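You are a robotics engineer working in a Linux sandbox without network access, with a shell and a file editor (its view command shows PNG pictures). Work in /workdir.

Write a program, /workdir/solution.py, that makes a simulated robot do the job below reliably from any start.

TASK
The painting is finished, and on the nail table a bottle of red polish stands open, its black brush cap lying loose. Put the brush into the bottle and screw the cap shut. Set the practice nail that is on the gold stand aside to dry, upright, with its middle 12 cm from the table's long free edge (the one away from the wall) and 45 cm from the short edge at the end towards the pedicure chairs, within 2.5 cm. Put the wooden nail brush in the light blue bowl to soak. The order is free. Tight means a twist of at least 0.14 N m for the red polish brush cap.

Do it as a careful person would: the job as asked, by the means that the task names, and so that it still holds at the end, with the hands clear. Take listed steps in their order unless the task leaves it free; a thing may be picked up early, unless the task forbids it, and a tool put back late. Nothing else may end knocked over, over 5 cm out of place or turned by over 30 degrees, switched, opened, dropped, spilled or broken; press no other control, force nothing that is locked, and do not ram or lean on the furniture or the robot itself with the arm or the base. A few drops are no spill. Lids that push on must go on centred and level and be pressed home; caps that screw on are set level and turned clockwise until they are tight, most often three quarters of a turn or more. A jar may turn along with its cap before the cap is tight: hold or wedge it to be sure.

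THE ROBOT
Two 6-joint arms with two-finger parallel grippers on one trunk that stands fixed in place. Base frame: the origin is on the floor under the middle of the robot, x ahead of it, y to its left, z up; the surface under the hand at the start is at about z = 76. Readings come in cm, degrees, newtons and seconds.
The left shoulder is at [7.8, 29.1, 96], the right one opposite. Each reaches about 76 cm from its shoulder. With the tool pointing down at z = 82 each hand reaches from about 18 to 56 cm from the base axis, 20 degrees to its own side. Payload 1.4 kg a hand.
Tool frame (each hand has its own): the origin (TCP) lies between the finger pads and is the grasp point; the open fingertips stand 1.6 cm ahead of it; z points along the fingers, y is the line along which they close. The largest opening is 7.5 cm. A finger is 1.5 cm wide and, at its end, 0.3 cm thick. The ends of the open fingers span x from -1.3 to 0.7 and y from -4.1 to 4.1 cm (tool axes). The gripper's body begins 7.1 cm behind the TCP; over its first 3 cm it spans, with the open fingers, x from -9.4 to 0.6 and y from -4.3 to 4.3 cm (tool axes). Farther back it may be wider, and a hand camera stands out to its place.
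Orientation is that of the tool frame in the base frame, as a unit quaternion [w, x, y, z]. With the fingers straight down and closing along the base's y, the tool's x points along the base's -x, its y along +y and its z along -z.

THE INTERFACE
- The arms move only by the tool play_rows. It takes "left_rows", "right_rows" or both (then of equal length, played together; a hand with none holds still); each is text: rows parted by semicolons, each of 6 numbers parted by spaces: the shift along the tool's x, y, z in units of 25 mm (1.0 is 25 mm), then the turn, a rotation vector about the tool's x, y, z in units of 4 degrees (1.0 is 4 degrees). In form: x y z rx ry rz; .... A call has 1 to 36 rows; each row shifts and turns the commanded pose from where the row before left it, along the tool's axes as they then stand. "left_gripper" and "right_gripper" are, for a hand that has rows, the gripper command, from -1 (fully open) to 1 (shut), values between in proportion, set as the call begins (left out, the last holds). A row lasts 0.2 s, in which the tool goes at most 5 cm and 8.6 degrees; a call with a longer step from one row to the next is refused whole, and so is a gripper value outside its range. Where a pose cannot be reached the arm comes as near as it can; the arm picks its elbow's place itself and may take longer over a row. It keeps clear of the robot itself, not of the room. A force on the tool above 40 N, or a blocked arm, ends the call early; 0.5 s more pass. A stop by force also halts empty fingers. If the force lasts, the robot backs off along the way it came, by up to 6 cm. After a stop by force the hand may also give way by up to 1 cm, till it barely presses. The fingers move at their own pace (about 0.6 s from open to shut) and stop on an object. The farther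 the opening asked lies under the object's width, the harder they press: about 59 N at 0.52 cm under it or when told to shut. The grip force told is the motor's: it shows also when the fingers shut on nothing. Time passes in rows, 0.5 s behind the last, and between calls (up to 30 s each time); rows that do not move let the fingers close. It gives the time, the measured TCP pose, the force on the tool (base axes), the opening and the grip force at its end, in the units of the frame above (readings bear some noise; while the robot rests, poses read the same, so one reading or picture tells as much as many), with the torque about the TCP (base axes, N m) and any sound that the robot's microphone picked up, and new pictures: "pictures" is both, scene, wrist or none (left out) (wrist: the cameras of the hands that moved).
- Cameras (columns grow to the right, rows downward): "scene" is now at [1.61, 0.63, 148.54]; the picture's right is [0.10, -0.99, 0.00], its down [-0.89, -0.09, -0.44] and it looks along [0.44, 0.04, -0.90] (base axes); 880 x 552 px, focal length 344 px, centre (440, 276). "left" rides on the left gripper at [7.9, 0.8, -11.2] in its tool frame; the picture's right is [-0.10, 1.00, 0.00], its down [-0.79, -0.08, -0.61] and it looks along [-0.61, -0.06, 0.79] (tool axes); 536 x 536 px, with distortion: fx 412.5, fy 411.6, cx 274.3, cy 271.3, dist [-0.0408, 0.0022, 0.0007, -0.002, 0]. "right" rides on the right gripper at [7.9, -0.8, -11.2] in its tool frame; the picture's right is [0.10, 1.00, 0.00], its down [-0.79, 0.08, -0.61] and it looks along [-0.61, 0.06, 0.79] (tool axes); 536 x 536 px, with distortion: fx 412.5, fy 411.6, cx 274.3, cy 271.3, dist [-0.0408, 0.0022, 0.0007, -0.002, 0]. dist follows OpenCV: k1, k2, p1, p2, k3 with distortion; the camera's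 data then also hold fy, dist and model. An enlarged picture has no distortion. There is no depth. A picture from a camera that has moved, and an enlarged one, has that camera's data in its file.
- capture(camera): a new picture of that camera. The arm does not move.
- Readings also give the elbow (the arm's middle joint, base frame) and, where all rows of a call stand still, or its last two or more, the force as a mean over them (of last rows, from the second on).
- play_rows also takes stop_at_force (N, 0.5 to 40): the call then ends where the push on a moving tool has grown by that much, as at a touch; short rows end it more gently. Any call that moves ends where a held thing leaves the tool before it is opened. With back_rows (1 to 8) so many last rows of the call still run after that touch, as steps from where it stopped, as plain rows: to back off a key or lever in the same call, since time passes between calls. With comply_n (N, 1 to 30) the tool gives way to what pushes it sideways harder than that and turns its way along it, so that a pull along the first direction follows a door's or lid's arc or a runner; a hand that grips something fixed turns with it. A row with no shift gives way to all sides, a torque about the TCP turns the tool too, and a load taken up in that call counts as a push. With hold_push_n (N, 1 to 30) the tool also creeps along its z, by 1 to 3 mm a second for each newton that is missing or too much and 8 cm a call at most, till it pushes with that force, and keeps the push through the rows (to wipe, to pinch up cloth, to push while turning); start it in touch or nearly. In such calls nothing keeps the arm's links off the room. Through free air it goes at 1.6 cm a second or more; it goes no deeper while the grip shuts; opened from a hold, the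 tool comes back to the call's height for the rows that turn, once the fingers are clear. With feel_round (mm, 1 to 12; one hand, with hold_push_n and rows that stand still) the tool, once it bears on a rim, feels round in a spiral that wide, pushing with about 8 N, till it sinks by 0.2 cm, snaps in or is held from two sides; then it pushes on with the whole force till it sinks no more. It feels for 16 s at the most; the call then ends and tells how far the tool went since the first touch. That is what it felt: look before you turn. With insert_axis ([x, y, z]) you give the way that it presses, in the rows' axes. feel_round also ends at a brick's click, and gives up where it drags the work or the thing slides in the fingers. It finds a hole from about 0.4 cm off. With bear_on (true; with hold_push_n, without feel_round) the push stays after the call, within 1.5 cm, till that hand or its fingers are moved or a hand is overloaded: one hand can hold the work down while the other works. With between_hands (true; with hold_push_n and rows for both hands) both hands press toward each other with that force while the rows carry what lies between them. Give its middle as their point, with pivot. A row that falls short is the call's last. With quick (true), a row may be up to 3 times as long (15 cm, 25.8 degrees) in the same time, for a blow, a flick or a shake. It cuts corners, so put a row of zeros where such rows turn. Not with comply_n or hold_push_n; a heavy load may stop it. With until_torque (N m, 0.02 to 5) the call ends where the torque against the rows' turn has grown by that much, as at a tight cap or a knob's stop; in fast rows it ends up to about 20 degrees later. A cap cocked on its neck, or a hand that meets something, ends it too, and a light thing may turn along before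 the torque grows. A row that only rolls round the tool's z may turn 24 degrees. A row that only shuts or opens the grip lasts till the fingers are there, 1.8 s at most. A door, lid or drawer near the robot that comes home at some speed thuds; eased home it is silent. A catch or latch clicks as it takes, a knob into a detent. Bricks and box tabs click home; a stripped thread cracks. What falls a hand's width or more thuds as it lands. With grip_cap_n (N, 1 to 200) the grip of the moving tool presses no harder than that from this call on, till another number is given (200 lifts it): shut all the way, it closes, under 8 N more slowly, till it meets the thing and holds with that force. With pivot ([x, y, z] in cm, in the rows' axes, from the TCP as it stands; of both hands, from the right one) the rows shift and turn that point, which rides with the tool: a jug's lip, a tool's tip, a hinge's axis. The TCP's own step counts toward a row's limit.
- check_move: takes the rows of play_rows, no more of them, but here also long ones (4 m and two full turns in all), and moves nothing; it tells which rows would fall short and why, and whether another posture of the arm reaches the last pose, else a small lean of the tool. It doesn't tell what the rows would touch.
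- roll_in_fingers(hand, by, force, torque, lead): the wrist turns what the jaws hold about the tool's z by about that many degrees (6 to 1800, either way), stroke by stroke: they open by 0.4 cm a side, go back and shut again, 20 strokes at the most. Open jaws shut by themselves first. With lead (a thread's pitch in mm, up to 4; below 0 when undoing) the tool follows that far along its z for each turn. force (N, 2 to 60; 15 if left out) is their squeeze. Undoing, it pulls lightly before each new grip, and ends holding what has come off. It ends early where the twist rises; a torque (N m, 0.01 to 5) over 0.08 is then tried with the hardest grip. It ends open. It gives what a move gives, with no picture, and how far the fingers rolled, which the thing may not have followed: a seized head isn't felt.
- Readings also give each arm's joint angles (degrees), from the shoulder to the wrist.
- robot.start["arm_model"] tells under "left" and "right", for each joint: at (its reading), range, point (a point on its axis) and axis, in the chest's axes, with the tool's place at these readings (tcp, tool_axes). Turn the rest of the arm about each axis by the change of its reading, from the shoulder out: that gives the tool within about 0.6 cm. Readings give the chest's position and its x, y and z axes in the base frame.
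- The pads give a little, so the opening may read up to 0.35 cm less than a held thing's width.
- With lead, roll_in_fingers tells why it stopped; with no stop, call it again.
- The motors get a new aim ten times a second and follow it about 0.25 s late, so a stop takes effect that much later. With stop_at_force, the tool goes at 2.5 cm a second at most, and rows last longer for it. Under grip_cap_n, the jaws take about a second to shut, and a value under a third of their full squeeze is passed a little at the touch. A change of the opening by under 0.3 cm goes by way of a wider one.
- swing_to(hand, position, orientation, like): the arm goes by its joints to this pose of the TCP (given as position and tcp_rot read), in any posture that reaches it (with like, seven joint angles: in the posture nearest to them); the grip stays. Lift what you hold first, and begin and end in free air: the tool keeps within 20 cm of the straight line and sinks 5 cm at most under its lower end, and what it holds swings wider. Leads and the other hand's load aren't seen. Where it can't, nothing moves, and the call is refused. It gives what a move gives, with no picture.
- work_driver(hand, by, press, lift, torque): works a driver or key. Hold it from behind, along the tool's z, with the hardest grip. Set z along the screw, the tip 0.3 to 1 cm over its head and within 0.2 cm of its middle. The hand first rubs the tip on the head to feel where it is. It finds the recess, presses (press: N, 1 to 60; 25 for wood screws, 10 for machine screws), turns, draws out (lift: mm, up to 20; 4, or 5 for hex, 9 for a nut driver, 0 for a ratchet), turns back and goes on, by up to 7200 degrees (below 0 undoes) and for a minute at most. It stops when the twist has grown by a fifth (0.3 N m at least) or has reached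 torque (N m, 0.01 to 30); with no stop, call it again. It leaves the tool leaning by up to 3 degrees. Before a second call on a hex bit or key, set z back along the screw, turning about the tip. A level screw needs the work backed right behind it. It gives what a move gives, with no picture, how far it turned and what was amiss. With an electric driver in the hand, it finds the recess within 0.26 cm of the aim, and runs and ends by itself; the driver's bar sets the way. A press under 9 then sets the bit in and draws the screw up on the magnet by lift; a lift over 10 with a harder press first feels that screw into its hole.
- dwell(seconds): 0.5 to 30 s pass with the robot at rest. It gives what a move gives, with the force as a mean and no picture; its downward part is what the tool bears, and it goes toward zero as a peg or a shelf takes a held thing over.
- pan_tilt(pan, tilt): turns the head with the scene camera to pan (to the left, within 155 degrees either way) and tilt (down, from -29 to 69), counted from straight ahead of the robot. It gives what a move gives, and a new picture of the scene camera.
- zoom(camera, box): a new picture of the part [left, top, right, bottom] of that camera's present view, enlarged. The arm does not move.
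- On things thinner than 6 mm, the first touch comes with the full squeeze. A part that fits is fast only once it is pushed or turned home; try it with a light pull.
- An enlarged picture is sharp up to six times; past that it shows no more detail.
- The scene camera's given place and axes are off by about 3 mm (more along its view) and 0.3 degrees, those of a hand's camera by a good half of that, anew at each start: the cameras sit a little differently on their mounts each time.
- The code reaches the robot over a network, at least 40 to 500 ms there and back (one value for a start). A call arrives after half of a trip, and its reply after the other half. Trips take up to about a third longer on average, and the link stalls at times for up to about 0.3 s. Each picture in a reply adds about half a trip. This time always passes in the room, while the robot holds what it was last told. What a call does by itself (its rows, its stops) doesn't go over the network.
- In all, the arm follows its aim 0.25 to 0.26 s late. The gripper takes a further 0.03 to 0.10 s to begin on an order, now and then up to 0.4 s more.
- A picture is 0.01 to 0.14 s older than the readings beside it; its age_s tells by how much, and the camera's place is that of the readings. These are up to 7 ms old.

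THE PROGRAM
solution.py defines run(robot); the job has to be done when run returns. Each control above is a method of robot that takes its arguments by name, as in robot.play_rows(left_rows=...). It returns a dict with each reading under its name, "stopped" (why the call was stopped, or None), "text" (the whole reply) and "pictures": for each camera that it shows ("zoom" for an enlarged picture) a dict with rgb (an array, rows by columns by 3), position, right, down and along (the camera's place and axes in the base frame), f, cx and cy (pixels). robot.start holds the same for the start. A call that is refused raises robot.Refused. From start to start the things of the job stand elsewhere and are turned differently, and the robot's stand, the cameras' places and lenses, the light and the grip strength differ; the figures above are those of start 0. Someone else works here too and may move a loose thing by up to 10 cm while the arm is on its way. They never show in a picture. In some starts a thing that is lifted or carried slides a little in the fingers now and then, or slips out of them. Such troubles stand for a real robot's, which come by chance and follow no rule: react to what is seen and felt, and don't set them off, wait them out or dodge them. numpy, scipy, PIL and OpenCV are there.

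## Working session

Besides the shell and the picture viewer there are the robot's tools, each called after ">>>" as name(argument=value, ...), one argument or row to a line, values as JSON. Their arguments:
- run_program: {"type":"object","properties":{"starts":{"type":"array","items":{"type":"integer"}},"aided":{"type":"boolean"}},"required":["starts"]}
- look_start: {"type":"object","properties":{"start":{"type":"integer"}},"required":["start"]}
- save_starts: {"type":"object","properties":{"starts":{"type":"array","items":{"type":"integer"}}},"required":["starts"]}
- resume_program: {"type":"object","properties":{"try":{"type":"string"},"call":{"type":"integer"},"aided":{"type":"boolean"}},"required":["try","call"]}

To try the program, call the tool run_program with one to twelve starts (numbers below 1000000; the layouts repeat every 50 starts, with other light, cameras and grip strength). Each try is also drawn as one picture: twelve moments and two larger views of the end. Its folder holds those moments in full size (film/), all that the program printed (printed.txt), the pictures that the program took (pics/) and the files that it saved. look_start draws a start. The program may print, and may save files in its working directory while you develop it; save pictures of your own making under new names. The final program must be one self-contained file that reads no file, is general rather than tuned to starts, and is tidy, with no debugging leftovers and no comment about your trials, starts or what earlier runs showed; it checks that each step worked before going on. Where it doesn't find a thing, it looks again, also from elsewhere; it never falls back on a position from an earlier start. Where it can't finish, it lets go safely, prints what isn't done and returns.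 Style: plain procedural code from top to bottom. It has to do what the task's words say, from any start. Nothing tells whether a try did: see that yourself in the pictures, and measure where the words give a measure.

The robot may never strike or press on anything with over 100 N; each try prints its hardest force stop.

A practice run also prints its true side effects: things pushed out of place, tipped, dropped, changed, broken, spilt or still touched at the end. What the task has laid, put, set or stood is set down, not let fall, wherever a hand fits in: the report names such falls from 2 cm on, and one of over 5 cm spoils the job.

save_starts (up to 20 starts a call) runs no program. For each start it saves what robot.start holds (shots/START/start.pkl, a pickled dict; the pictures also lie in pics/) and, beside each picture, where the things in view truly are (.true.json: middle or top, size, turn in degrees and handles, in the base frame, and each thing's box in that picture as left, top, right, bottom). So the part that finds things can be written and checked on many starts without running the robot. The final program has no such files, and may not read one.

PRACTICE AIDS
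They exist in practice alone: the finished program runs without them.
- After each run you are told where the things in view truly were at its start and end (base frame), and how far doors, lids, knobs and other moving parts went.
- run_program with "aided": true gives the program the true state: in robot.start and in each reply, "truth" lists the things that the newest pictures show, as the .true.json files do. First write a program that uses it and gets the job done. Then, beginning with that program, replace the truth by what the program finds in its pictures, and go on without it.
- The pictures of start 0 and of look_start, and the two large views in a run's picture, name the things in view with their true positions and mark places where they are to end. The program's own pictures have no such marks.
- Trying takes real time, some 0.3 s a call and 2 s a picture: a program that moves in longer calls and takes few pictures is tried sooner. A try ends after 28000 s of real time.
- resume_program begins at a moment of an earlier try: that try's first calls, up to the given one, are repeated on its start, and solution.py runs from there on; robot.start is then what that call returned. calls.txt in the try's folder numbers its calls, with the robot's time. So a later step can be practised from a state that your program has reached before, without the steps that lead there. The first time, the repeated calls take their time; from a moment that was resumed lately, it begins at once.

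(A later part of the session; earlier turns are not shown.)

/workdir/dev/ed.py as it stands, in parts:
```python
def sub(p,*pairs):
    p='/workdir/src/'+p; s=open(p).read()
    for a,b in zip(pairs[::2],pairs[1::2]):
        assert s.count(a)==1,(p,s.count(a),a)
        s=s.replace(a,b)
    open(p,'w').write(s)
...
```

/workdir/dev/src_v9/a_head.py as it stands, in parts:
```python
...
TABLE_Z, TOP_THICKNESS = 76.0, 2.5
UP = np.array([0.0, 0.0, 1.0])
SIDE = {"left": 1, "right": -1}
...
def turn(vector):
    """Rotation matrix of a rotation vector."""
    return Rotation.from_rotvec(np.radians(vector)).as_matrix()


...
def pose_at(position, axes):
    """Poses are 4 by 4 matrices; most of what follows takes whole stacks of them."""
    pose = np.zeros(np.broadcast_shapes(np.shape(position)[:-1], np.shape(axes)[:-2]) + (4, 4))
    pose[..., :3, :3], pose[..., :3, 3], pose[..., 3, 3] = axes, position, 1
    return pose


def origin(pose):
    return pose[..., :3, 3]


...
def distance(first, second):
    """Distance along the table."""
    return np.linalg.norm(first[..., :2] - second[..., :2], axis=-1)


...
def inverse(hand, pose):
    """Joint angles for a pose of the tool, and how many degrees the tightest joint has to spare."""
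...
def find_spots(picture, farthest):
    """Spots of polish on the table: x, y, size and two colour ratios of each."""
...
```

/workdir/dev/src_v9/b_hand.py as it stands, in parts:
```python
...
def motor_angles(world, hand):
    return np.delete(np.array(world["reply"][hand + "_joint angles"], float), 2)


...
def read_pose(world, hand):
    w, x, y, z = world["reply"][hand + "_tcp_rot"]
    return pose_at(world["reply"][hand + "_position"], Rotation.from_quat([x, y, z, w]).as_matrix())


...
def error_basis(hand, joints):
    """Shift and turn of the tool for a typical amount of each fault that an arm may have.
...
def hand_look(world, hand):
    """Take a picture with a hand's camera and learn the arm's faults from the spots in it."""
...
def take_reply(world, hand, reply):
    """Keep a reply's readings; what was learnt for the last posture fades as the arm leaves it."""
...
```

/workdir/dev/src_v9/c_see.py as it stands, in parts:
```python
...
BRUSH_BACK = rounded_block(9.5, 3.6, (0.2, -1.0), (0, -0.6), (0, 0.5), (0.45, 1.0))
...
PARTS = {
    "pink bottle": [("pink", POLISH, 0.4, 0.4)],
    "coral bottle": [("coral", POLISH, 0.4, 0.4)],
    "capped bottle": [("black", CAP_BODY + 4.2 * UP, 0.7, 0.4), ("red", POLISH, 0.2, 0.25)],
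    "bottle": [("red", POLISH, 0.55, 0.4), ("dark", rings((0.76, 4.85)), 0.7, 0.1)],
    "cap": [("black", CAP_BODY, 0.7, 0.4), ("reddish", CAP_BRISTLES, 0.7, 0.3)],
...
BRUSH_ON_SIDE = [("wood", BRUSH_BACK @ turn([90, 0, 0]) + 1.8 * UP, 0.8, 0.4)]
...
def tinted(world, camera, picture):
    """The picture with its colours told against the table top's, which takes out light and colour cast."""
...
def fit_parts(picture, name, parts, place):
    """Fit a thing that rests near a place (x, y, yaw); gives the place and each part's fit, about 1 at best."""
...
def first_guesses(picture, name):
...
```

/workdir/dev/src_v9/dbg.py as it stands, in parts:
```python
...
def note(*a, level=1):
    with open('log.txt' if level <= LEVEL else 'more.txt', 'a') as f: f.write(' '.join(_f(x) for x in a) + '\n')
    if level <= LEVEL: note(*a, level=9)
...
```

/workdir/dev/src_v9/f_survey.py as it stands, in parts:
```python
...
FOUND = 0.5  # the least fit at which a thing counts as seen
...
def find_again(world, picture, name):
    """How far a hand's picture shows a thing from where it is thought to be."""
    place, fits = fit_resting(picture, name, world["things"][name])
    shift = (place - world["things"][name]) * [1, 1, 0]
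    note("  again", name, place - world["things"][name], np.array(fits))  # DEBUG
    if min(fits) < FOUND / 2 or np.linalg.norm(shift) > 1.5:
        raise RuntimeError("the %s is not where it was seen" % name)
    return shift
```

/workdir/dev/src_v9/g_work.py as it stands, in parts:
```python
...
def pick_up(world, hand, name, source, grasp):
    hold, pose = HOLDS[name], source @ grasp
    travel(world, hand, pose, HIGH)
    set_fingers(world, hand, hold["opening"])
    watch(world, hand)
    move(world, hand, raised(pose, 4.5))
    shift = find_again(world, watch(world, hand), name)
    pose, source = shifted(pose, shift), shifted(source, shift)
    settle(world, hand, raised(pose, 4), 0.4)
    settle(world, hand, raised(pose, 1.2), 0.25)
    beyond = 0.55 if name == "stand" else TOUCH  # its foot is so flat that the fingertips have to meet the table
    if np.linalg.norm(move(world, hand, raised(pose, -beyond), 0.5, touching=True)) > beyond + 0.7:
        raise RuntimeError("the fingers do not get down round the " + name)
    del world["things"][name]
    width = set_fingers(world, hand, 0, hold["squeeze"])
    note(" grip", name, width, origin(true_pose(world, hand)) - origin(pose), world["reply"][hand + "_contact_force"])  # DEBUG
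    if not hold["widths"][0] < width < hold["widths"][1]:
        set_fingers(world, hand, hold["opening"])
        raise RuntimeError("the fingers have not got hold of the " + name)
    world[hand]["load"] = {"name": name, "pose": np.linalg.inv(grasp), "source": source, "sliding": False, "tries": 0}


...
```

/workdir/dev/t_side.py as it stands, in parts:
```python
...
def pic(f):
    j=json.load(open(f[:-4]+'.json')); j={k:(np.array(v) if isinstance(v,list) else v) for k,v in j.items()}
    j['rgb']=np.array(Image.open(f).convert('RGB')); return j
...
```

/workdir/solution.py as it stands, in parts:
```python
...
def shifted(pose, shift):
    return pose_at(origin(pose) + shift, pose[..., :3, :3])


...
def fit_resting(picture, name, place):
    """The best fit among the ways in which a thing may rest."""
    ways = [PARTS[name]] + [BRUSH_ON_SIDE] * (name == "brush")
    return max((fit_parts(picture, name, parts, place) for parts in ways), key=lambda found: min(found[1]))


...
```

View /workdir/runs/078_start5048/film.png

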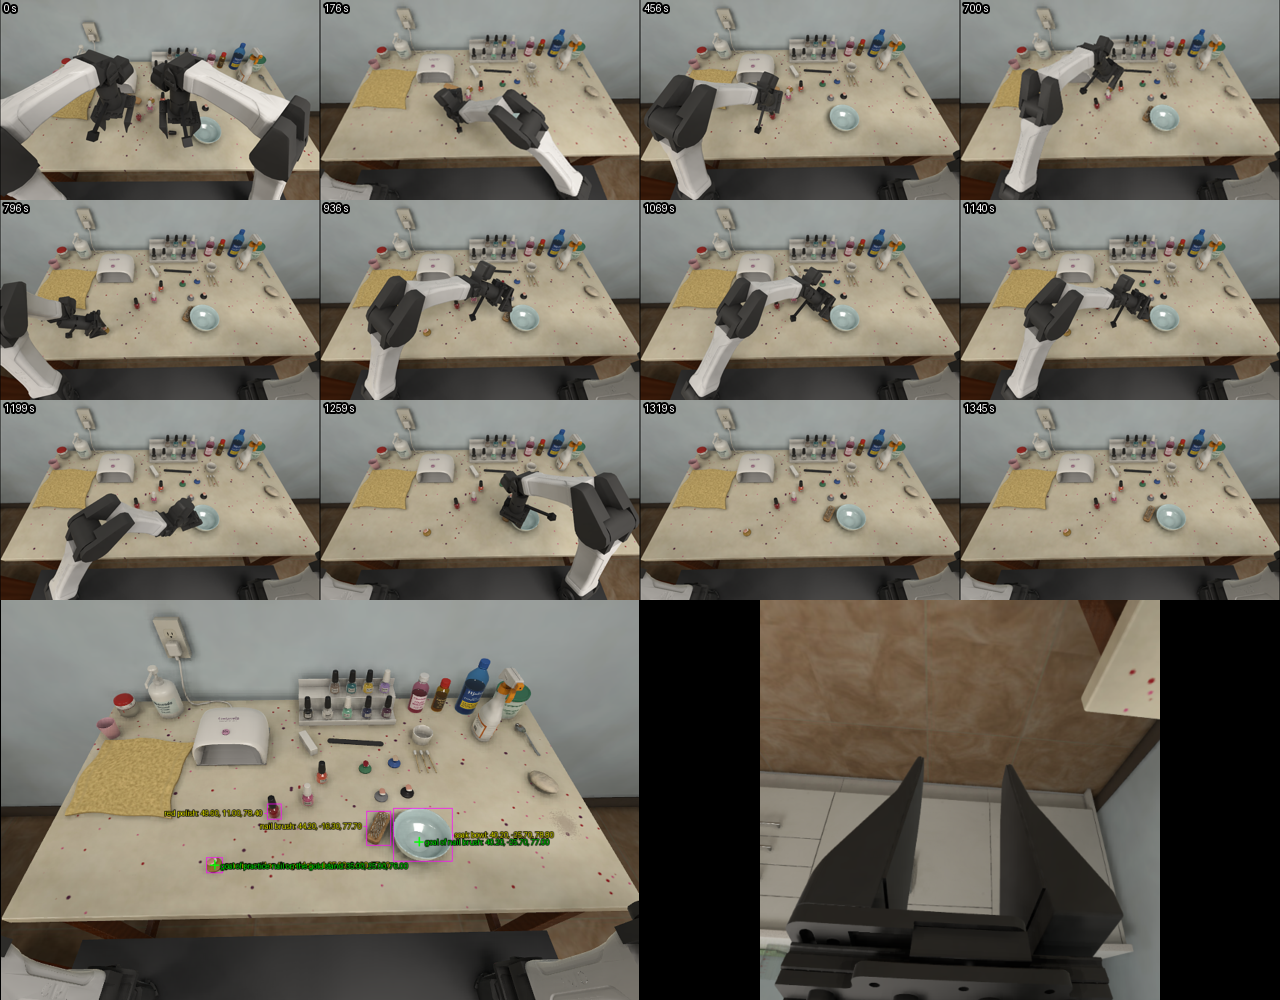

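```bash
cd /workdir && D=runs/078_start5048/pics; ls $D/*.png | xargs -n1 basename | sed 's/.png//' | awk -F_ '$1>640' | tr '\n' ' '; python3 dev/mont.py pics/flip_5048.png 4 0.55 $D/366_zoom.png $D/367_zoom.png $D/391_left.png $D/468_left.png $(ls $D/*_zoom.png | tail -3 | head -2) $(ls $D/*_left.png $D/*_right.png | sort | tail -2); sed -n 1,200p src/c_see.py
```

```text
643_scene 644_left 646_scene 647_left 649_scene 650_zoom 651_zoom 652_zoom 653_zoom 654_zoom 657_scene 658_zoom 659_zoom 660_zoom 661_zoom 665_right 669_scene 670_right 672_scene 673_right 683_scene 684_zoom 685_zoom 686_zoom 687_zoom 688_zoom 691_scene 692_left 694_scene 695_left 704_scene 705_zoom 706_zoom 707_zoom 708_zoom 709_zoom 712_scene 713_left 715_scene 716_left 718_scene 719_zoom 720_zoom 721_zoom 722_zoom 723_zoom # ---------------------------------------------------------------- shapes and colours of the things

def rings(*profile):
    """Points of a solid of revolution about z, from (radius, height) pairs."""
    return np.vstack([radius * heading(np.arange(0.0, 360, 10)) + height * UP for radius, height in profile])


def rounded_block(length, width, *profile):
    """Points of a block with rounded corners, from (inset, height) pairs."""
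    corner = rings(*[(1.25 - inset, height) for inset, height in profile])[::3]
    return np.vstack([corner + [a * (length / 2 - 1.25), b * (width / 2 - 1.25), 0] for a in (-1, 1) for b in (-1, 1)])


NECK_TOP, CAP_SEAT, STEM_LENGTH, CAP_SLANT = 4.9, 4.35, 3.1, 5.0
POLISH = rings((1.44, 2.4))
POLISH_BODY = rings((1.6, 0.15), (1.6, 2.05), (1.44, 2.25))
CAP_BODY = rings((1.08, 0), (1.08, 1.15), (0.85, 3.45), (0.7, 3.6))
CAP_STEM = rings((0.12, 0), (0.12, -1.8))
CAP_BRISTLES = rings((0.15, -1.8), (0.25, -2.75), (0.2, -STEM_LENGTH))
BOTTLE_BODY = rings((1.72, 0), (1.72, 3.2))
BRUSH_BACK = rounded_block(9.5, 3.6, (0.2, -1.0), (0, -0.6), (0, 0.5), (0.45, 1.0))
BOWL_WALL = rings((3.5, 0), (6.4, 2.0), (7.1, 5.6), (6.2, 5.6))
# A thing's convex parts: colour, points, and the shares of the outline and of the inside that usually show it.
# Its origin is under its middle; the cap's is in its opening.
PARTS = {
    "pink bottle": [("pink", POLISH, 0.4, 0.4)],
    "coral bottle": [("coral", POLISH, 0.4, 0.4)],
    "capped bottle": [("black", CAP_BODY + 4.2 * UP, 0.7, 0.4), ("red", POLISH, 0.2, 0.25)],
    "bottle": [("red", POLISH, 0.55, 0.4), ("dark", rings((0.76, 4.85)), 0.7, 0.1)],
    "cap": [("black", CAP_BODY, 0.7, 0.4), ("reddish", CAP_BRISTLES, 0.7, 0.3)],
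    "stand": [("gold", rings((1.82, 0), (1.84, 0.45), (1.7, 0.6)), 0.6, 0.4)],
    "brush": [("wood", BRUSH_BACK + 2.4 * UP, 0.6, 0.4)],
    "bowl": [("blue", rings((6.95, 5.5)), 0.7, 0.4)],
}
BRUSH_ON_SIDE = [("wood", BRUSH_BACK @ turn([90, 0, 0]) + 1.8 * UP, 0.8, 0.4)]
SHUT_BOTTLES = {"capped bottle", "pink bottle", "coral bottle"}
BOTTLES = SHUT_BOTTLES | {"bottle"}
# Convex solids that hold each thing whole, for keeping clear of it.
SOLIDS = {
    "bottle": [BOTTLE_BODY, rings((0.8, 3.2), (0.8, NECK_TOP))],
    "cap": [CAP_BODY, CAP_STEM, CAP_BRISTLES],
    "stand": [rings((1.9, 0), (1.9, 0.6)), rings((1.2, 0.6), (1.2, 2.7))],
    "brush": [rounded_block(9.5, 3.6, (0, 0), (0, 3.4))],
    "bowl": [BOWL_WALL],
    **dict.fromkeys(SHUT_BOTTLES, [BOTTLE_BODY, rings((1.1, 3.2), (1.1, 7.8))]),
}


def resting_pose(name, x, y, yaw=0.0):
    """The pose of a thing at rest on the table; the cap lies with its brush towards yaw."""
    if name == "cap":
        return spun(pose_at([x, y, TABLE_Z + 1.19], turn([0, -90 - CAP_SLANT, 0])), yaw)
    return pose_at([x, y, TABLE_Z], turn(yaw * UP))


def log_colours(picture):
    """Red and blue against green, and brightness, as logarithms."""
    level = np.log(cv2.GaussianBlur(picture["rgb"].astype(np.float32), (0, 0), 0.8) + 8)
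    return np.stack([level[..., 0] - level[..., 1], level[..., 2] - level[..., 1], level.max(2)], -1)


def common_tint(colours, start=None):
    """The colour that most of the brighter ones among these share, or the like one nearest to start."""
    colours = colours[colours[:, 2] >= np.percentile(colours[:, 2], 95) - 0.5]
    if start is None:
        counts, reds, blues = np.histogram2d(colours[:, 0], colours[:, 1], 50, [[-0.4, 0.6], [-0.7, 0.3]])
        i, j = np.unravel_index(ndimage.uniform_filter(counts, 3).argmax(), counts.shape)
        start = [reds[i] + 0.01, blues[j] + 0.01]
    tint = np.r_[start[:2], np.median(colours[:, 2])]
    for _ in range(2):
        near = np.linalg.norm(colours[:, :2] - tint[:2], axis=1) < 0.04
        if near.sum() > 30:
            tint = np.median(colours[near], 0)
    return tint


def tinted(world, camera, picture):
    """The picture with its colours told against the table top's, which takes out light and colour cast."""
    colours = log_colours(picture)
    if camera not in world["tints"]:
        rows, columns = np.indices(colours.shape[:2])[:, ::6, ::6].reshape(2, -1)
        ground = on_table(picture, np.c_[columns, rows])
        near = np.hypot(*ground[:, :2].T) < 80 if world["table"] is None else table_margin(world, ground) > 0
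        world["tints"][camera] = common_tint(colours[rows[near], columns[near]])
    colours -= common_tint(colours[::4, ::4].reshape(-1, 3), world["tints"][camera])
    clipped = (picture["rgb"][..., 0] > 248) & (picture["rgb"][..., 2] < 240)
    colours[clipped, 0] = np.maximum(colours[clipped, 0], 0)
    return {**picture, "colours": colours}


def paint(picture, colour):
    """How surely each pixel has this colour: above zero inside, below zero outside."""
    if colour not in picture:
        red, blue, light = np.moveaxis(picture["colours"], 2, 0)
        tests = {
            "table": lambda: [0.045 - abs(red), 0.05 - abs(blue + 0.01), (light + 0.65) / 3],
            "towel": lambda: [red - 0.01, 0.14 - red, -0.04 - blue, (light + 0.65) / 3],
            "red": lambda: [red - 0.33, 2 * (blue - 0.04 * red), 2 * (0.46 * red - blue)],
            "reddish": lambda: [red - 0.3],
            "deep red": lambda: [red - 0.55, 2 * (blue - 0.04 * red)],
            "pink": lambda: [red - 0.25, 2 * (blue - 0.48 * red)],
            "coral": lambda: [red - 0.36, 2 * (0.02 * red - blue), 2 * (blue + 0.4 * red)],
            "gold": lambda: [-0.3 - blue, -2 * red - blue, 4 * (red - 0.125)],
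            "wood": lambda: [2 * (red - 0.09), -0.6 * red - blue, blue + 1.9 * red, 0.36 - red],
            "blue": lambda: [2 * (-0.08 - red), red + 0.32, blue - 0.02, 0.3 - blue, (light + 0.7) / 3],
            "dark": lambda: [0.55 - np.exp(light), 0.5 - red],
            "black": lambda: [0.42 - np.exp(light), 0.3 - abs(red), blue + 0.2],
        }
        picture[colour] = np.min(tests[colour](), 0).astype(np.float32)
    return picture[colour]


def sample(image, pixels):
    return cv2.remap(image, pixels.astype(np.float32), None, cv2.INTER_LINEAR, borderMode=cv2.BORDER_REPLICATE)


def outline_edges(picture, colour, points, reach):
    """Probe round a convex part's outline for the edge of its colour, within reach cm.

    Gives the probes as blends of the points, their outward directions in cm per pixel,
    the pixels of the edge, and at which probes it was found."""
    pixels = project(picture, points)
    hull = cv2.convexHull(pixels.astype(np.float32), returnPoints=False)[:, 0]
    sides = pixels[np.roll(hull, -1)] - pixels[hull]
    arc = np.r_[0, np.cumsum(np.linalg.norm(sides, axis=1))]
    index, share = np.divmod(np.interp((np.arange(64) + 0.5) / 64 * arc[-1], arc, np.arange(len(arc))), 1)
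    index = index.astype(int) % len(hull)
    blends = np.zeros((64, len(points)))
    blends[np.arange(64), hull[index]] = 1 - share
    blends[np.arange(64), np.roll(hull, -1)[index]] += share
    outward = unit(sides[index][:, ::-1] * [1, -1] + 1e-9)
    scale = picture["f"] / max((points.mean(0) - picture["position"]) @ picture["along"], 1.0)
    steps = np.linspace(-1, 1, 41) * max(reach * scale, 2.5)
    probes = blends @ pixels
    values = sample(paint(picture, colour), probes[:, None] + steps[:, None] * outward[:, None])
    crossing = (values[:, :-1] > 0) & (values[:, 1:] <= 0)
    at = steps[:-1] + (steps[1] - steps[0]) * values[:, :-1] / np.maximum(values[:, :-1] - values[:, 1:], 1e-6)
    at = np.where(crossing, at, 1e4)
    nearest = at[np.arange(64), abs(at).argmin(1)]
    return blends, outward / scale, probes + nearest[:, None] * outward, crossing.any(1) & in_frame(picture, probes)


def fit_outline(pictures, parts, pose_of, start, leeway, reaches=(1.0, 0.6, 0.3, 0.2, 0.15)):
    """Adjust the numbers of a pose until the parts' outlines lie on the pictures' colour edges.

    Gives the numbers, and for each picture and part the share of its outline that was found."""
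    start = np.array(start, float)
    numbers = start.copy()
    for reach in reaches:
        probes = [(picture, points, outline_edges(picture, colour, placed(points, pose_of(numbers)), reach))
                  for picture in pictures for colour, points, *_ in parts]

        def misses(trial):
            pose = pose_of(trial)
            return [((project(picture, blends[found] @ placed(points, pose)) - edge[found]) * outward[found]).sum(1)
                    for picture, points, (blends, outward, edge, found) in probes]

        miss = np.concatenate(misses(numbers))
        slopes = np.stack([(np.concatenate(misses(numbers + 0.02 * step)) - miss) / 0.02
                           for step in np.eye(len(numbers))], 1)
        prior = np.diag((0.15 / np.array(leeway, float)) ** 2)
        change = np.zeros(len(numbers))
        for _ in range(5):
            weighted = slopes.T / (1 + ((miss + slopes @ change) / (0.25 * reach)) ** 2)
            change = np.linalg.solve(weighted @ slopes + prior, prior @ (start - numbers) - weighted @ miss)
        numbers = numbers + change
    shares = [(abs(miss) < 0.8 * reaches[-1]).sum() / 64 for miss in misses(numbers)]
    return numbers, np.reshape(shares, (len(pictures), len(parts)))


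def silhouette(picture, solids, grow=0.0):
    mask = np.zeros(picture["rgb"].shape[:2], np.uint8)
    for points in solids:
        depths = (points - picture["position"]) @ picture["along"]
        if depths.min() > 1:
            hull = cv2.convexHull(np.round(project(picture, points)).astype(np.int32))
            cv2.fillConvexPoly(mask, hull, 1)
            cv2.polylines(mask, [hull], True, 1, 1 + int(2 * grow * picture["f"] / depths.mean()))
    return mask > 0


def fit_parts(picture, name, parts, place):
    """Fit a thing that rests near a place (x, y, yaw); gives the place and each part's fit, about 1 at best."""
    size = 2.0 if name == "bowl" else 1.3 if name == "brush" else 1.0
    place, shares = fit_outline([picture], parts, lambda numbers: resting_pose(name, *numbers), place, [3, 3, 40],
                                size * np.array([1.5, 1.0, 0.6, 0.3, 0.2, 0.15]))
    fits = []
    for share, (colour, points, usual_share, usual_fill) in zip(shares[0], parts):
        inside = silhouette(picture, [placed(points, resting_pose(name, *place))])
        fill = (paint(picture, colour)[inside] > 0).sum() / max(inside.sum(), 1)
        fits.append(share / usual_share * min(1.0, fill / usual_fill))
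        note("    part", name, colour, place, share, fill, level=3)  # DEBUG
    return place, fits


def fit_resting(picture, name, place):
    """The best fit among the ways in which a thing may rest."""
    ways = [PARTS[name]] + [BRUSH_ON_SIDE] * (name == "brush")
    return max((fit_parts(picture, name, parts, place) for parts in ways), key=lambda found: min(found[1]))
```

View /workdir/pics/flip_5048.png

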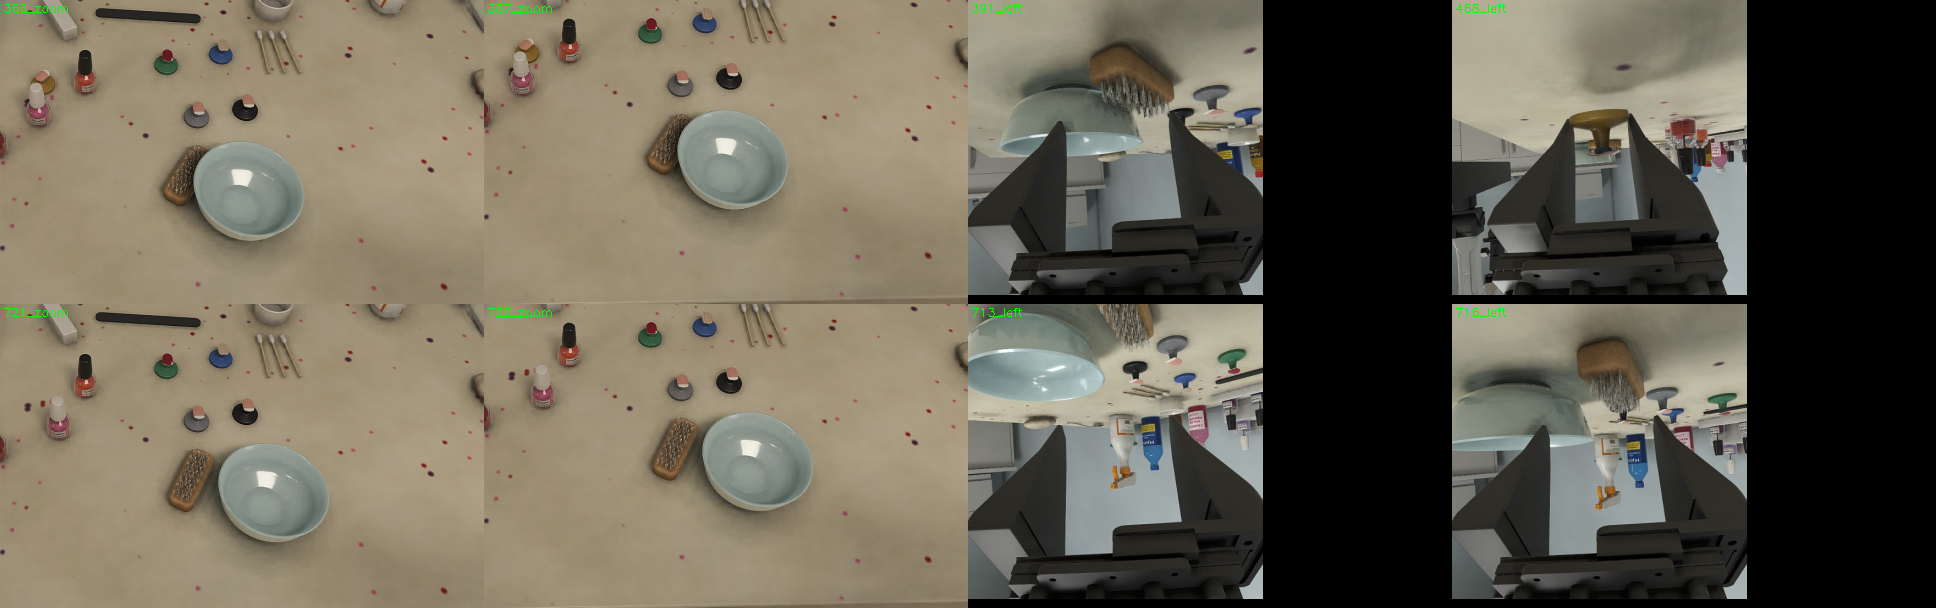

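```bash
cd /workdir && sed -n 8,60p dev/t_side.py; sed -n 200,232p src/c_see.py; grep -n "fit_resting\|fit_parts" src/*.py
```

```text
UPR=PARTS['brush'][0]
def variants(p,g):
    out=[]
    for roll in (0,90,-90):
        pts=(UPR[1]-1.7*UP)@turn([roll,0,0]).T+(1.7+0.1*bool(roll))*UP
        PARTS['brush']=[(UPR[0],pts,*UPR[2:])]
        pl,f=fit_resting(p,'brush',g); out.append((pl,f[0]))
    PARTS['brush']=[UPR]
    return out
def one(d):
    w={'tints':{},'table':None}; rows=[]
    fs=sorted(glob.glob(d+'/pics/*.png'))
    tinted(w,'scene',pic([f for f in fs if 'scene' in f][5]))
    for f in fs:
        if 'zoom' not in f: continue
        p=pic(f)
        if p['position'][2]<125: continue
        p=tinted(w,'scene',p)
        for g in first_guesses(p,'brush'):
            v=variants(p,np.array(g))
            if max(x[1] for x in v)>0.35: rows.append((f[5:],v))
    return rows
if __name__=='__main__':
    D=[d for r in sys.argv[1:] for d in sorted(glob.glob('runs/%s*'%r))]
    with Pool(8) as p: R=sum(p.map(one,D),[])
    pickle.dump(R,open('/tmp/side.pkl','wb'))
    n=0
    for f,v in R:
        if max(v[1][1],v[2][1])>v[0][1]: n+=1; n<45 and print(f,*[_f(x[0].round(1))+' %.2f'%x[1] for x in v])
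    print(n,len(R))


def blobs(picture, colour, height, least, most):
    """Patches of a colour whose areas lie between these bounds, each as points at this height."""
    _, labels, stats, _ = cv2.connectedComponentsWithStats((paint(picture, colour) > 0).astype(np.uint8))
    found = []
    for label in 1 + np.flatnonzero(stats[1:, 4] > 12):
        left, top, width, rows, area = stats[label]
        pixels = np.argwhere(labels[top:top + rows, left:left + width] == label)[::1 + area // 400, ::-1]
        points = on_table(picture, pixels + [left, top], height)
        if least < area * ((points.mean(0) - picture["position"]) @ picture["along"] / picture["f"]) ** 2 < most:
            found.append(points)
    return found


def first_guesses(picture, name):
    if name == "cap":
        stems = [stem.mean(0) for stem in blobs(picture, "reddish", 1.3, 0.25, 14)]
        bodies = [body.mean(0) for body in blobs(picture, "black", 1.1, 3, 22)]
        return [[*(body + 1.75 * unit(stem - body))[:2], bearing(stem - body)]
                for body in bodies for stem in stems if 2 < np.linalg.norm(stem - body) < 7]
    height, least, most = {"stand": (0.4, 1.5, 16), "brush": (2.6, 10, 55), "bowl": (5.5, 25, 260),
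                           "capped bottle": (6.1, 3, 14)}.get(name, (1.8, 2.5, 16))
    guesses = []
    for points in blobs(picture, PARTS[name][0][0], height, least, most):
        along = np.linalg.eigh(np.cov(points[:, :2].T))[1][:, 1]
        guesses.append([*points.mean(0)[:2], bearing(along) if name == "brush" else 0.0])
    return guesses


def find_thing(world, pictures, name):
    """The place (x, y, yaw) where a thing fits best in these pictures, or None, and how well its parts fit there.

src/c_see.py:182:def fit_parts(picture, name, parts, place):
src/c_see.py:196:def fit_resting(picture, name, place):
src/c_see.py:199:    return max((fit_parts(picture, name, parts, place) for parts in ways), key=lambda found: min(found[1]))
src/c_see.py:240:        fitted = [fit_resting(picture, name, guess) for guess in np.array(first_guesses(picture, name))
src/f_survey.py:84:            place, fits = fit_resting(tinted(world, "scene", close), name, place)
src/f_survey.py:200:    place, fits = fit_resting(picture, name, world["things"][name])
```

```bash
cd /workdir && sed -n 76,160p src/b_hand.py; cat runs/078_start5048/pics/716_left.json
```

```text
def displaced(picture, read, error):
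    """A hand camera's picture, taken at this read pose, with its place corrected by the tool's error."""
    camera = nudged(read, error) @ np.linalg.inv(read) @ pose_at(picture["position"], camera_axes(picture))
    return {**picture, **dict(zip(("right", "down", "along", "position"), camera[:3].T))}


def match_spots(spots, slopes, spread, known):
    """The likeliest pairing of spots in a picture with the known ones, and its log-likelihood."""
    unlike = (np.log(spots[:, None, 2] / known[None, :, 2]) / 0.2) ** 2 \
        + (((spots[:, None, 3:] - known[None, :, 3:]) / 0.15) ** 2).sum(-1)

    def rate(shift, doubt):
        blur = slopes @ doubt @ slopes.transpose(0, 2, 1) + np.eye(2) * 0.12 ** 2
        gap = known[None, :, :2] - (spots[:, :2] + slopes @ shift)[:, None]
        far = np.einsum("nmi,nij,nmj->nm", gap, np.linalg.inv(blur), gap)
        return 4.4 - 0.5 * (far + unlike + np.log(np.linalg.det(blur))[:, None]), blur, gap

    first = rate(np.zeros(6), spread)[0]
    best = (0.0, [], np.zeros(6))
    for seed in np.argsort(-first.ravel())[:20]:
        shift, doubt, pairs, total = np.zeros(6), spread, [], 0.0
        while True:
            gain, blur, gap = rate(shift, doubt)
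            for i, j in pairs:
                gain[i], gain[:, j] = -1, -1
            i, j = np.unravel_index(gain.argmax() if pairs else seed, gain.shape)
            if gain[i, j] < (0 if pairs else -12):
                break
            blend = doubt @ slopes[i].T @ np.linalg.inv(blur[i])
            shift, doubt = shift + blend @ gap[i, j], doubt - blend @ slopes[i] @ doubt
            pairs, total = pairs + [(i, j)], total + gain[i, j]
        if total > best[0]:
            best = (total, pairs, shift)
    return best


def hand_look(world, hand):
    """Take a picture with a hand's camera and learn the arm's faults from the spots in it."""
    arm = world[hand]
    picture = world["robot"].capture(camera=hand)["pictures"][hand]
    read = read_pose(world, hand)
    basis = error_basis(hand, read_joints(world, hand))
    error, spread = present_error(world, hand), basis @ arm["doubt"] @ basis.T
    guess = displaced(picture, read, error)
    spots = find_spots(guess, 55)
    if len(spots) < 2 or len(world["spots"]) < 2:
        return guess
    pixels = project(guess, np.c_[spots[:, :2], np.full(len(spots), TABLE_Z)])

    def places(shift):
        return on_table(displaced(picture, read, error + shift), pixels)[:, :2]

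    slopes = np.stack([(places(0.1 * step) - spots[:, :2]) / 0.1 for step in np.eye(6)], -1)
    likelihood, pairs, shift = match_spots(spots, slopes, 2 * spread, world["spots"])
    if likelihood < 8:
        return guess
    seen, known = np.array(pairs).T
    stiffness = np.linalg.inv(spread)
    root = np.linalg.cholesky(stiffness).T
    fit = least_squares(lambda s: np.r_[(places(s)[seen] - world["spots"][known, :2]).ravel() / 0.04, root @ s],
                        shift, loss="soft_l1", f_scale=2)
    blend = arm["doubt"] @ basis.T @ stiffness
    left = np.linalg.inv(fit.jac[:-6].T @ fit.jac[:-6] + stiffness)
    arm["faults"] = arm["faults"] + blend @ fit.x
    arm["doubt"] = arm["doubt"] - blend @ (spread - left) @ blend.T
    note("look", hand, len(spots), len(pairs), likelihood, fit.x, error + fit.x)  # DEBUG
    return displaced(picture, read, error + fit.x)


# ---------------------------------------------------------------- moving

def trailing(angle, leader, slack):
    return np.clip(angle, leader - slack, leader + slack)


def take_reply(world, hand, reply):
    """Keep a reply's readings; what was learnt for the last posture fades as the arm leaves it."""
    arm, before = world[hand], read_joints(world, hand)
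    world["reply"] = reply
    arm["swing"] = trailing(arm["swing"], motor_angles(world, hand)[0], BACKLASH)
    kept = np.ones(len(arm["faults"]))
    kept[:6] = 0.95 * np.exp(-abs(read_joints(world, hand) - before).max() / 40)
    arm["faults"] = kept * arm["faults"]
    arm["doubt"] = arm["doubt"] * np.outer(kept, kept) + np.diag(1 - kept ** 2)

{"position": [29.55, -4.99, 83.85], "right": [0.6947, 0.7194, -0.0023], "down": [0.0204, -0.0164, 0.9997], "along": [0.7191, -0.6944, -0.0261], "f": 412.5, "cx": 274.3, "cy": 271.3, "fy": 411.6, "dist": [-0.0408, 0.0022, 0.0007, -0.002, 0], "model": "radial", "age_s": 0.045}
```

```bash
cd /workdir && cat > /tmp/e4.py <<'EOF'
exec(open('/workdir/dev/ed.py').read())
sub('c_see.py', '''SHUT_BOTTLES = {''', '''BRUSH_ON_BACK = [("wood", BRUSH_BACK @ turn([180, 0, 0]) + 1.0 * UP, 0.7, 0.4)]
SHUT_BOTTLES = {''')
EOF
python3 /tmp/e4.py; cat > dev/t_back.py <<'EOF'
exec(open('dev/t_side.py').read().split("UPR=")[0])
LEVEL=0
class Fake:
    def capture(s,camera): return {'pictures':{camera:s.p}}
def mount(hand):
    s=SIDE[hand]; R=np.array([[-0.10*s,1,0],[-0.79,-0.08*s,-0.61],[-0.61,-0.06*s,0.79]]).T
    return pose_at([7.9,0.8*s,-11.2],Rotation.from_matrix(R).as_matrix())
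def one(d):
    w={'tints':{},'table':None,'robot':Fake(),'spots':np.zeros((0,5)),'reply':{}}; rows=[]
    for h in SIDE:
        n=error_basis(h,np.array([20,10,80,80,90,20.])).shape[1]; w[h]={'faults':np.zeros(n),'doubt':np.eye(n),'n':0}
    fs=sorted(glob.glob(d+'/pics/*.png')); place=None; tiles=0
    tinted(w,'scene',pic([f for f in fs if 'scene' in f][8]))
    for f in fs[3:]:
        cam=f[:-4].split('_')[-1]
        if cam=='scene': continue
        j=json.load(open(f[:-4]+'.json'))
        if cam=='zoom':
            if j['position'][2]<125 or j['f']>1300: continue
            p=tinted(w,'scene',pic(f)); tiles+=1
            if tiles<9:
                for s in find_spots(p,130):
                    if not (distance(w['spots'],s)<0.4).any(): w['spots']=np.vstack([w['spots'],s])
            for g in first_guesses(p,'brush'):
                if not 20<g[0]<75: continue
                pl,ft=fit_parts(p,'brush',PARTS['brush'],np.array(g))
                if ft[0]>0.6: place=pl
            continue
        cam_pose=pose_at(j['position'],Rotation.from_matrix(np.array([j['right'],j['down'],j['along']]).T).as_matrix())
        tool=cam_pose@np.linalg.inv(mount(cam)); w[cam]['n']+=1
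        near=place is not None and distance(origin(tool),place)<6.5
        if w[cam]['n']>4 and not near: continue
        q=inverse(cam,tool)[0]
        reply={**w['reply'],cam+'_joint angles':np.insert(q,2,0),cam+'_position':origin(tool),cam+'_tcp_rot':np.roll(Rotation.from_matrix(tool[:3,:3]).as_quat(),1)}
        if 'swing' not in w[cam]: w['reply']=reply; w[cam]['swing']=q[0]
        take_reply(w,cam,reply); w['robot'].p=pic(f)
        p=tinted(w,cam,hand_look(w,cam))
        if near and 5<tool[2,3]-TABLE_Z<9.5:
            v=[fit_parts(p,'brush',parts,place) for parts in (PARTS['brush'],BRUSH_ON_SIDE,BRUSH_ON_BACK)]
            rows.append('%s lean %2.0f at %s: '%(f[14:-4].replace('/pics',''),np.degrees(np.arccos(-tool[2,2])),_f(place.round(1)))+' | '.join('%s %.2f'%(_f((a-place)[:2].round(1)),b[0]) for a,b in v)+(' BACK' if v[2][1][0]>max(v[0][1][0],v[1][1][0]) else ''))
    return rows
D=[d for r in sys.argv[1:] for d in sorted(glob.glob('runs/%s*'%r))]
with Pool(3) as p:
    for rows in p.imap(one,D): print('\n'.join(rows),flush=True)
EOF
time timeout 200 python3 dev/t_back.py 078 077 2>&1 | cut -c1-170
```

```text
5011/368_left lean  1 at [33.9 29.5 -167.7]: [0.1 0.] 1.61 | [0.4 -0.7] 0.68 | [0.4 -0.1] 0.71
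5011/397_right lean 29 at [44.3 5.2 60.3]: [0. -0.] 1.67 | [0.1 0.5] 0.33 | [0.6 0.6] 0.74
5019/412_right lean 20 at [61.7 -22.7 111.5]: [-0.3 0.1] 1.43 | [-0.1 -0.3] 0.55 | [-0.1 -0.5] 0.71
5020/330_right lean 26 at [57.5 -20.1 81.3]: [0. -0.1] 1.61 | [0.1 0.4] 0.61 | [0.2 0.7] 0.69
5030/269_left lean  1 at [50.5 28.5 75.9]: [-0.1 -0.] 1.67 | [0.6 -0.4] 0.61 | [-0.2 -0.3] 0.74
5030/297_right lean 27 at [45. 4.9 59.5]: [0.1 -0.] 1.67 | [0.2 0.5] 0.37 | [0.6 0.6] 0.74
5031/445_left lean 16 at [51.5 21.6 88.4]: [-0. -0.] 1.59 | [-0. 0.3] 0.55 | [0.1 0.5] 0.71
5031/473_right lean 26 at [39.8 5.5 169.3]: [0. -0.] 1.67 | [0.7 0.5] 0.66 | [0.8 -0.3] 0.71
5034/395_left lean 30 at [44.8 28.1 61.1]: [-0.1 -0.] 1.51 | [0.2 0.3] 0.64 | [0.6 0.4] 0.58
5034/435_right lean 29 at [50.3 -0.2 180.]: [0. 0.] 1.67 | [0.6 -0.] 0.59 | [0.9 -0.1] 0.71
5035/301_right lean 30 at [44.5 0. 60.2]: [0. -0.] 1.67 | [0.2 0.5] 0.41 | [0.5 0.6] 0.74
5036/278_left lean 30 at [37. 18.9 128.6]: [0. 0.1] 1.64 | [-0.2 -0.8] 0.70 | [0.6 -0.4] 0.71
5036/306_right lean 30 at [45.3 -4.4 180.1]: [-0. 0.1] 1.67 | [0.5 -0.] 0.55 | [0.8 -0.1] 0.71
5042/319_left lean  0 at [38.4 23.1 134.]: [-0. 0.] 1.61 | [-0.4 -0.6] 0.68 | [0.1 -0.2] 0.69
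5042/349_right lean 26 at [40.1 9.9 -165.4]: [0. 0.] 1.67 | [0.6 0.1] 0.57 | [0.8 0.1] 0.71
5047/424_left lean 44 at [68.1 25.4 170.5]: [0.6 -0.1] 0.60 | [0.6 0.6] 0.86 | [4.4 -0.6] 0.54
5048/326_left lean 29 at [61. 15.2 66.4]: [-0.1 -0.] 1.64 | [0.2 0.3] 0.72 | [0.6 0.5] 0.67
5048/354_right lean 18 at [45.1 -5.3 166.2]: [-0. -0.] 1.67 | [0.5 0.6] 0.62 | [0.5 -0.3] 0.71
5048/695_left lean 36 at [43.8 -15.3 148.3]: [-0.6 1.] 0.76 | [0.2 0.2] 0.45 | [0.5 -0.1] 1.05 BACK
5048/716_left lean 51 at [43.8 -15.5 152.]: [-1.2 1.3] 0.70 | [0.1 0.2] 0.43 | [0.5 -0.2] 1.05 BACK
5049/307_left lean 48 at [66.5 16.9 51.4]: [0. 0.] 1.64 | [0.3 0.2] 0.68 | [1.9 0.9] 0.54
5049/336_right lean 19 at [44.8 -4.9 167.4]: [0. -0.] 1.67 | [0.5 0.6] 0.61 | [0.5 -0.2] 0.71
4032/297_left lean 40 at [63.5 8.5 -153.1]: [-0. -0.] 1.67 | [0.7 0.2] 0.61 | [1.1 0.3] 0.60
4032/328_right lean 18 at [45.2 -4.9 105.1]: [0. -0.] 1.67 | [-0.1 0.3] 0.51 | [-0.1 0.5] 0.74
4033/375_left lean 46 at [63.9 22.3 -134.5]: [-0.5 0.1] 1.64 | [-0.1 0.2] 0.68 | [0.8 0.6] 0.58
4034/353_left lean 30 at [45.7 27.5 60.]: [-0.1 0.] 1.61 | [0.2 0.4] 0.64 | [0.5 0.6] 0.67
4034/381_right lean 29 at [49.6 0.3 -179.5]: [0. 0.] 1.67 | [0.6 -0.] 0.57 | [0.9 -0.1] 0.71
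4035/368_left lean 16 at [54.2 21.2 67.8]: [-0.1 0.] 1.56 | [0. 0.3] 0.41 | [0. 0.5] 0.58
4035/397_right lean 29 at [39.8 4.6 89.]: [0. -0.] 1.67 | [-0. 0.5] 0.43 | [0.2 0.8] 0.71
4037/278_left lean 45 at [59.1 27.2 110.5]: [-0.2 0.2] 1.59 | [0.6 -0.1] 0.59 | [0.7 -1.1] 0.60
4038/334_left lean 14 at [53. 15.6 -143.3]: [0. 0.] 1.67 | [0.7 -0.4] 0.72 | [0.4 0.5] 0.71
4038/363_right lean 17 at [40.5 -0.2 -178.3]: [-0. -0.] 1.67 | [0.3 -0.1] 0.47 | [0.5 -0.1] 0.71
4039/333_left lean 45 at [42.7 18.9 102.5]: [-0.1 0.1] 1.28 | [-0.7 -0.6] 0.53 | [0.9 -3.6] 0.54
4040/265_left lean 16 at [53.7 12.8 177.7]: [-0. 0.] 1.67 | [0.3 -0.] 0.49 | [0.6 0.1] 0.71
4040/295_right lean 15 at [39.9 -5.1 135.]: [-0. 0.] 1.64 | [0.2 -0.2] 0.51 | [0.3 -0.4] 0.71
4041/310_left lean 38 at [59.1 21.6 -138.1]: [0. 0.] 1.54 | [0.2 0.1] 0.31 | [0.6 0.8] 0.60
4041/338_right lean 18 at [45.1 -10. 134.8]: [-0.1 -0.] 1.56 | [0.6 0.3] 0.59 | [0.2 -0.5] 0.71
4042/286_left lean  1 at [44.9 25.5 133.4]: [-0.1 0.2] 1.48 | [0. 0.] 0.39 | [0. -0.1] 0.65
4042/313_right lean 27 at [40.2 10.3 -164.7]: [0. 0.] 1.61 | [0.5 0.1] 0.57 | [0.8 0.1] 0.71
4043/330_right lean 29 at [52.8 -9.1 150.]: [-0. 0.] 1.67 | [0.4 -0.3] 0.59 | [0.7 -0.5] 0.71
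4086/281_left lean 30 at [36.4 19.2 128.9]: [0. 0.1] 1.61 | [-0.2 -0.8] 0.72 | [0.7 -0.4] 0.74
4086/322_right lean 40 at [49.4 -12.2 180.1]: [0. -0.1] 1.67 | [0.8 0.5] 0.62 | [1.1 0.1] 0.58
real	0m53.691s
user	1m34.132s
sys	0m3.903s
```

```bash
cd /workdir && cat > /tmp/e5.py <<'EOF'
exec(open('/workdir/dev/ed.py').read())
sub('f_survey.py', '''    """How far a hand's picture shows a thing from where it is thought to be."""
    place, fits = fit_resting(picture, name, world["things"][name])
    shift = (place - world["things"][name]) * [1, 1, 0]
    note("  again", name, place - world["things"][name], np.array(fits))  # DEBUG
    if min(fits) < FOUND / 2 or np.linalg.norm(shift) > 1.5:
        raise RuntimeError("the %s is not where it was seen" % name)
    return shift
''', '''    """How far a hand's picture shows the place to grip a thing from where it is thought to be."""
    known, lower = world["things"][name], 0.0
    place, fits = fit_resting(picture, name, known)
    if name == "brush":  # only a close view tells whether it has fallen on its back
        on_back = fit_parts(picture, name, BRUSH_ON_BACK, known)
        if min(on_back[1]) > min(fits):
            (place, fits), lower = on_back, 0.6
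    note("  again", name, place - known, np.array(fits), lower)  # DEBUG
    if min(fits) < FOUND / 2 or distance(place, known) > 1.5:
        raise RuntimeError("the %s is not where it was seen" % name)
    return np.r_[(place - known)[:2], -lower]
''')
sub('g_work.py', '''    pose, source = shifted(pose, shift), shifted(source, shift)
''', '''    pose, source = shifted(pose, shift), shifted(source, shift * [1, 1, 0])
''')
sub('g_work.py', '''    world[hand]["load"] = {"name": name, "pose": np.linalg.inv(grasp), "source": source, "sliding": False, "tries": 0}
''', '''    world[hand]["load"] = dict(name=name, pose=np.linalg.inv(pose) @ source, source=source, sliding=False, tries=0)
''')
EOF
python3 /tmp/e5.py; cat > /tmp/exp_b.py <<'EOF'
JOBS = {"putting the nail brush in the bowl": (brush_soaks, soak_brush)}
MOST_SETBACKS = 3
_new_world = new_world
def new_world(robot):
    world = _new_world(robot); world["seated"] = True
    return world
EOF
cat dev/mk.sh; dev/mk.sh /tmp/exp_b.py; tail -8 solution.py; grep -n "dwell\|swing" runs/078_start5048/calls.txt; grep -n "^LEVEL" solution.py
```

```text
#!/bin/bash
# mk.sh [experiment.py] : all sources + debug helpers (+ an experiment's run)
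cd /workdir; cat src/a_head.py src/dbg.py $(ls src/[b-z]_*.py) "$@" > solution.py; python3 -m py_compile solution.py
    note("END", truth_of(world, "scene", "bottle", "cap"))  # DEBUG
    print("Not done: %s." % "; ".join(undone) if undone else "All three jobs are done.")
JOBS = {"putting the nail brush in the bowl": (brush_soaks, soak_brush)}
MOST_SETBACKS = 3
_new_world = new_world
def new_world(robot):
    world = _new_world(robot); world["seated"] = True
    return world
328:328 556.4 s dwell
330:330 562.9 s swing_to
239:LEVEL = 1
```

>>> resume_program(
  try="078_start5048",
  call=330,
)

```text
start 5048: the program ran to its end; ended at 800 s after 101 calls; force stops 0; side effects: nail brush was dropped, not set down; nail brush was let fall 7 cm into its place; picture: runs/079_start5048/film.png
truly, at the start (base frame, cm): red polish middle [49.1, 10.8, 78.4], turned 45.0 degrees; practice nail on the gold stand middle [61.4, 4.5, 77.3], turned 138.0 degrees; nail table top [60.5, -2.5, 76.0], turned 0.0 degrees; nail brush middle [60.8, 14.6, 77.7], turned 64.0 degrees; soak bowl middle [39.9, -22.4, 78.8], turned -93.0 degrees; red polish brush cap middle [40.3, -5.1, 77.1], turned 0.0 degrees; pink polish brush cap middle [55.0, 5.0, 80.2], turned -90.0 degrees; pink polish middle [55.0, 5.0, 78.4], turned -90.0 degrees; practice nail on the grey stand middle [54.7, -18.5, 77.3], turned 0.0 degrees; coral polish brush cap middle [61.0, -2.0, 80.2], turned -70.0 degrees; coral polish middle [61.0, -2.0, 78.4], turned -70.0 degrees; practice nail on the black stand middle [55.9, -26.0, 77.3], turned 0.0 degrees; nail lamp key middle [71.0, 25.0, 85.9], slid to -0.0 (shut 0.0, open 0.2)
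truly, at the end (base frame, cm): red polish middle [49.6, 11.0, 78.4], turned 70.0 degrees; practice nail on the gold stand middle [61.4, 4.5, 77.3], turned 138.0 degrees; nail table top [60.5, -2.5, 76.0], turned 0.0 degrees; nail brush middle [44.3, -16.0, 77.7], turned -35.0 degrees; soak bowl middle [39.9, -22.4, 78.8], turned -93.0 degrees
truly, parts that move: nail lamp key slides from 0 (shut) to 2 (open) mm: -0 at the start, -0 to -0 on the way, -0 at the end; sanitiser spray trigger turns from 0 (shut) to 20 (open) degrees: -0 at the start, -0 to -0 on the way, -0 at the end
Setback in putting the nail brush in the bowl: the brush is no longer where it was.
Setback in putting the nail brush in the bowl: the brush is no longer where it was.
Setback in putting the nail brush in the bowl: the brush is not where it was seen.
Setback in putting the nail brush in the bowl: the brush is not where it was seen.
Not done: putting the nail brush in the bowl.
```

```bash
cd /workdir && cp dev/final_v9.py solution.py; ls runs/079_start5048 | tr '\n' ' '; cat runs/079_start5048/log.txt 2>/dev/null | grep -v "^ *[0-9.]* *look" | cut -c1-230 | tail -40; ls runs/079_start5048/pics/*.png | xargs -n1 basename | tr '\n' ' '
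```

```text
calls.txt film film.png log.txt more.txt pics printed.txt solution.py trace.txt world675.pkl world692.pkl world712.pkl world736.pkl world799.pkl  search right [51.62 -26.25 94.] 120.00 72.00 74
 search right [43.22 -28.65 94.] 60.00 6.60 21
 search right [49.22 -23.85 94.] 120.00 2.25 14
survey | pink bottle [54.8 5.6] [1.37] | coral bottle [60.8 -1.4] [1.41] | capped bottle [49.6 11.6] [1.23 2.11] | stand [61.5 5.1] [0.81] | bowl [40.1 -21.9] [1.43] | brush [43.5 -13.8] [0.51] missing []
plan brush inf 19.59 [12.22 13.47] [5.69 3.44]
 relay left [-30. 51. 0. 4.2] [35. -10. 76.] 5.12
   bare brush 0.68
SETBACK 684.90 the brush is no longer where it was
survey | brush [42.4 -13.6] [0.51] missing []
plan brush inf 27.67 [19.81 19.88] [5.68 3.97]
 relay left [-30. 45. -24. 4.2] [35. -10. 76.] 5.64
   bare brush 0.95
SETBACK 705.10 the brush is no longer where it was
survey | brush [42. -13.9] [0.51] missing []
plan brush inf 17.22 [9.89 10.41] [5.52 3.44]
 relay left [-15. 51. 0. 4.2] [35. -10. 76.] 5.12
   bare brush 1.10
   bare brush 0.42
  again brush [2.42 -1.44 -0.85] [1.03] 0.60
SETBACK 728.00 the brush is not where it was seen
survey | brush [42.5 -13.4] [0.51] missing []
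plan brush inf 18.14 [10.36 10.13] [5.72 3.97]
 relay right [-15. 51. 0. 4.2] [45. -5. 76.] 5.64
  again brush [1.74 -1.76 -1.64] [1.] 0.60
SETBACK 752.60 the brush is not where it was seen
 search right [40.13 -8.62 94.] -60.00 45.48 71
survey | brush [44.3 -15.] [0.96] missing []
END None
375_scene.png 376_scene.png 377_scene.png 378_scene.png 379_scene.png 380_zoom.png 381_zoom.png 382_zoom.png 383_zoom.png 384_zoom.png 387_scene.png 388_zoom.png 389_zoom.png 390_zoom.png 391_zoom.png 396_right.png 401_right.png 405_right.png 410_left.png 412_left.png 414_left.png 416_left.png 421_scene.png 423_scene.png 424_zoom.png 425_zoom.png 426_zoom.png 427_zoom.png 428_zoom.png 431_scene.png 433_scene.png 434_zoom.png 435_zoom.png 436_zoom.png 437_zoom.png 438_zoom.png 441_scene.png 442_left.png 444_scene.png 445_left.png 447_scene.png 448_zoom.png 449_zoom.png 450_zoom.png 451_zoom.png 452_zoom.png 455_scene.png 456_right.png 458_scene.png 459_right.png 461_scene.png 462_zoom.png 463_zoom.png 464_zoom.png 465_zoom.png 466_zoom.png 469_scene.png 470_zoom.png 471_zoom.png 472_zoom.png 473_zoom.png 477_right.png 
```

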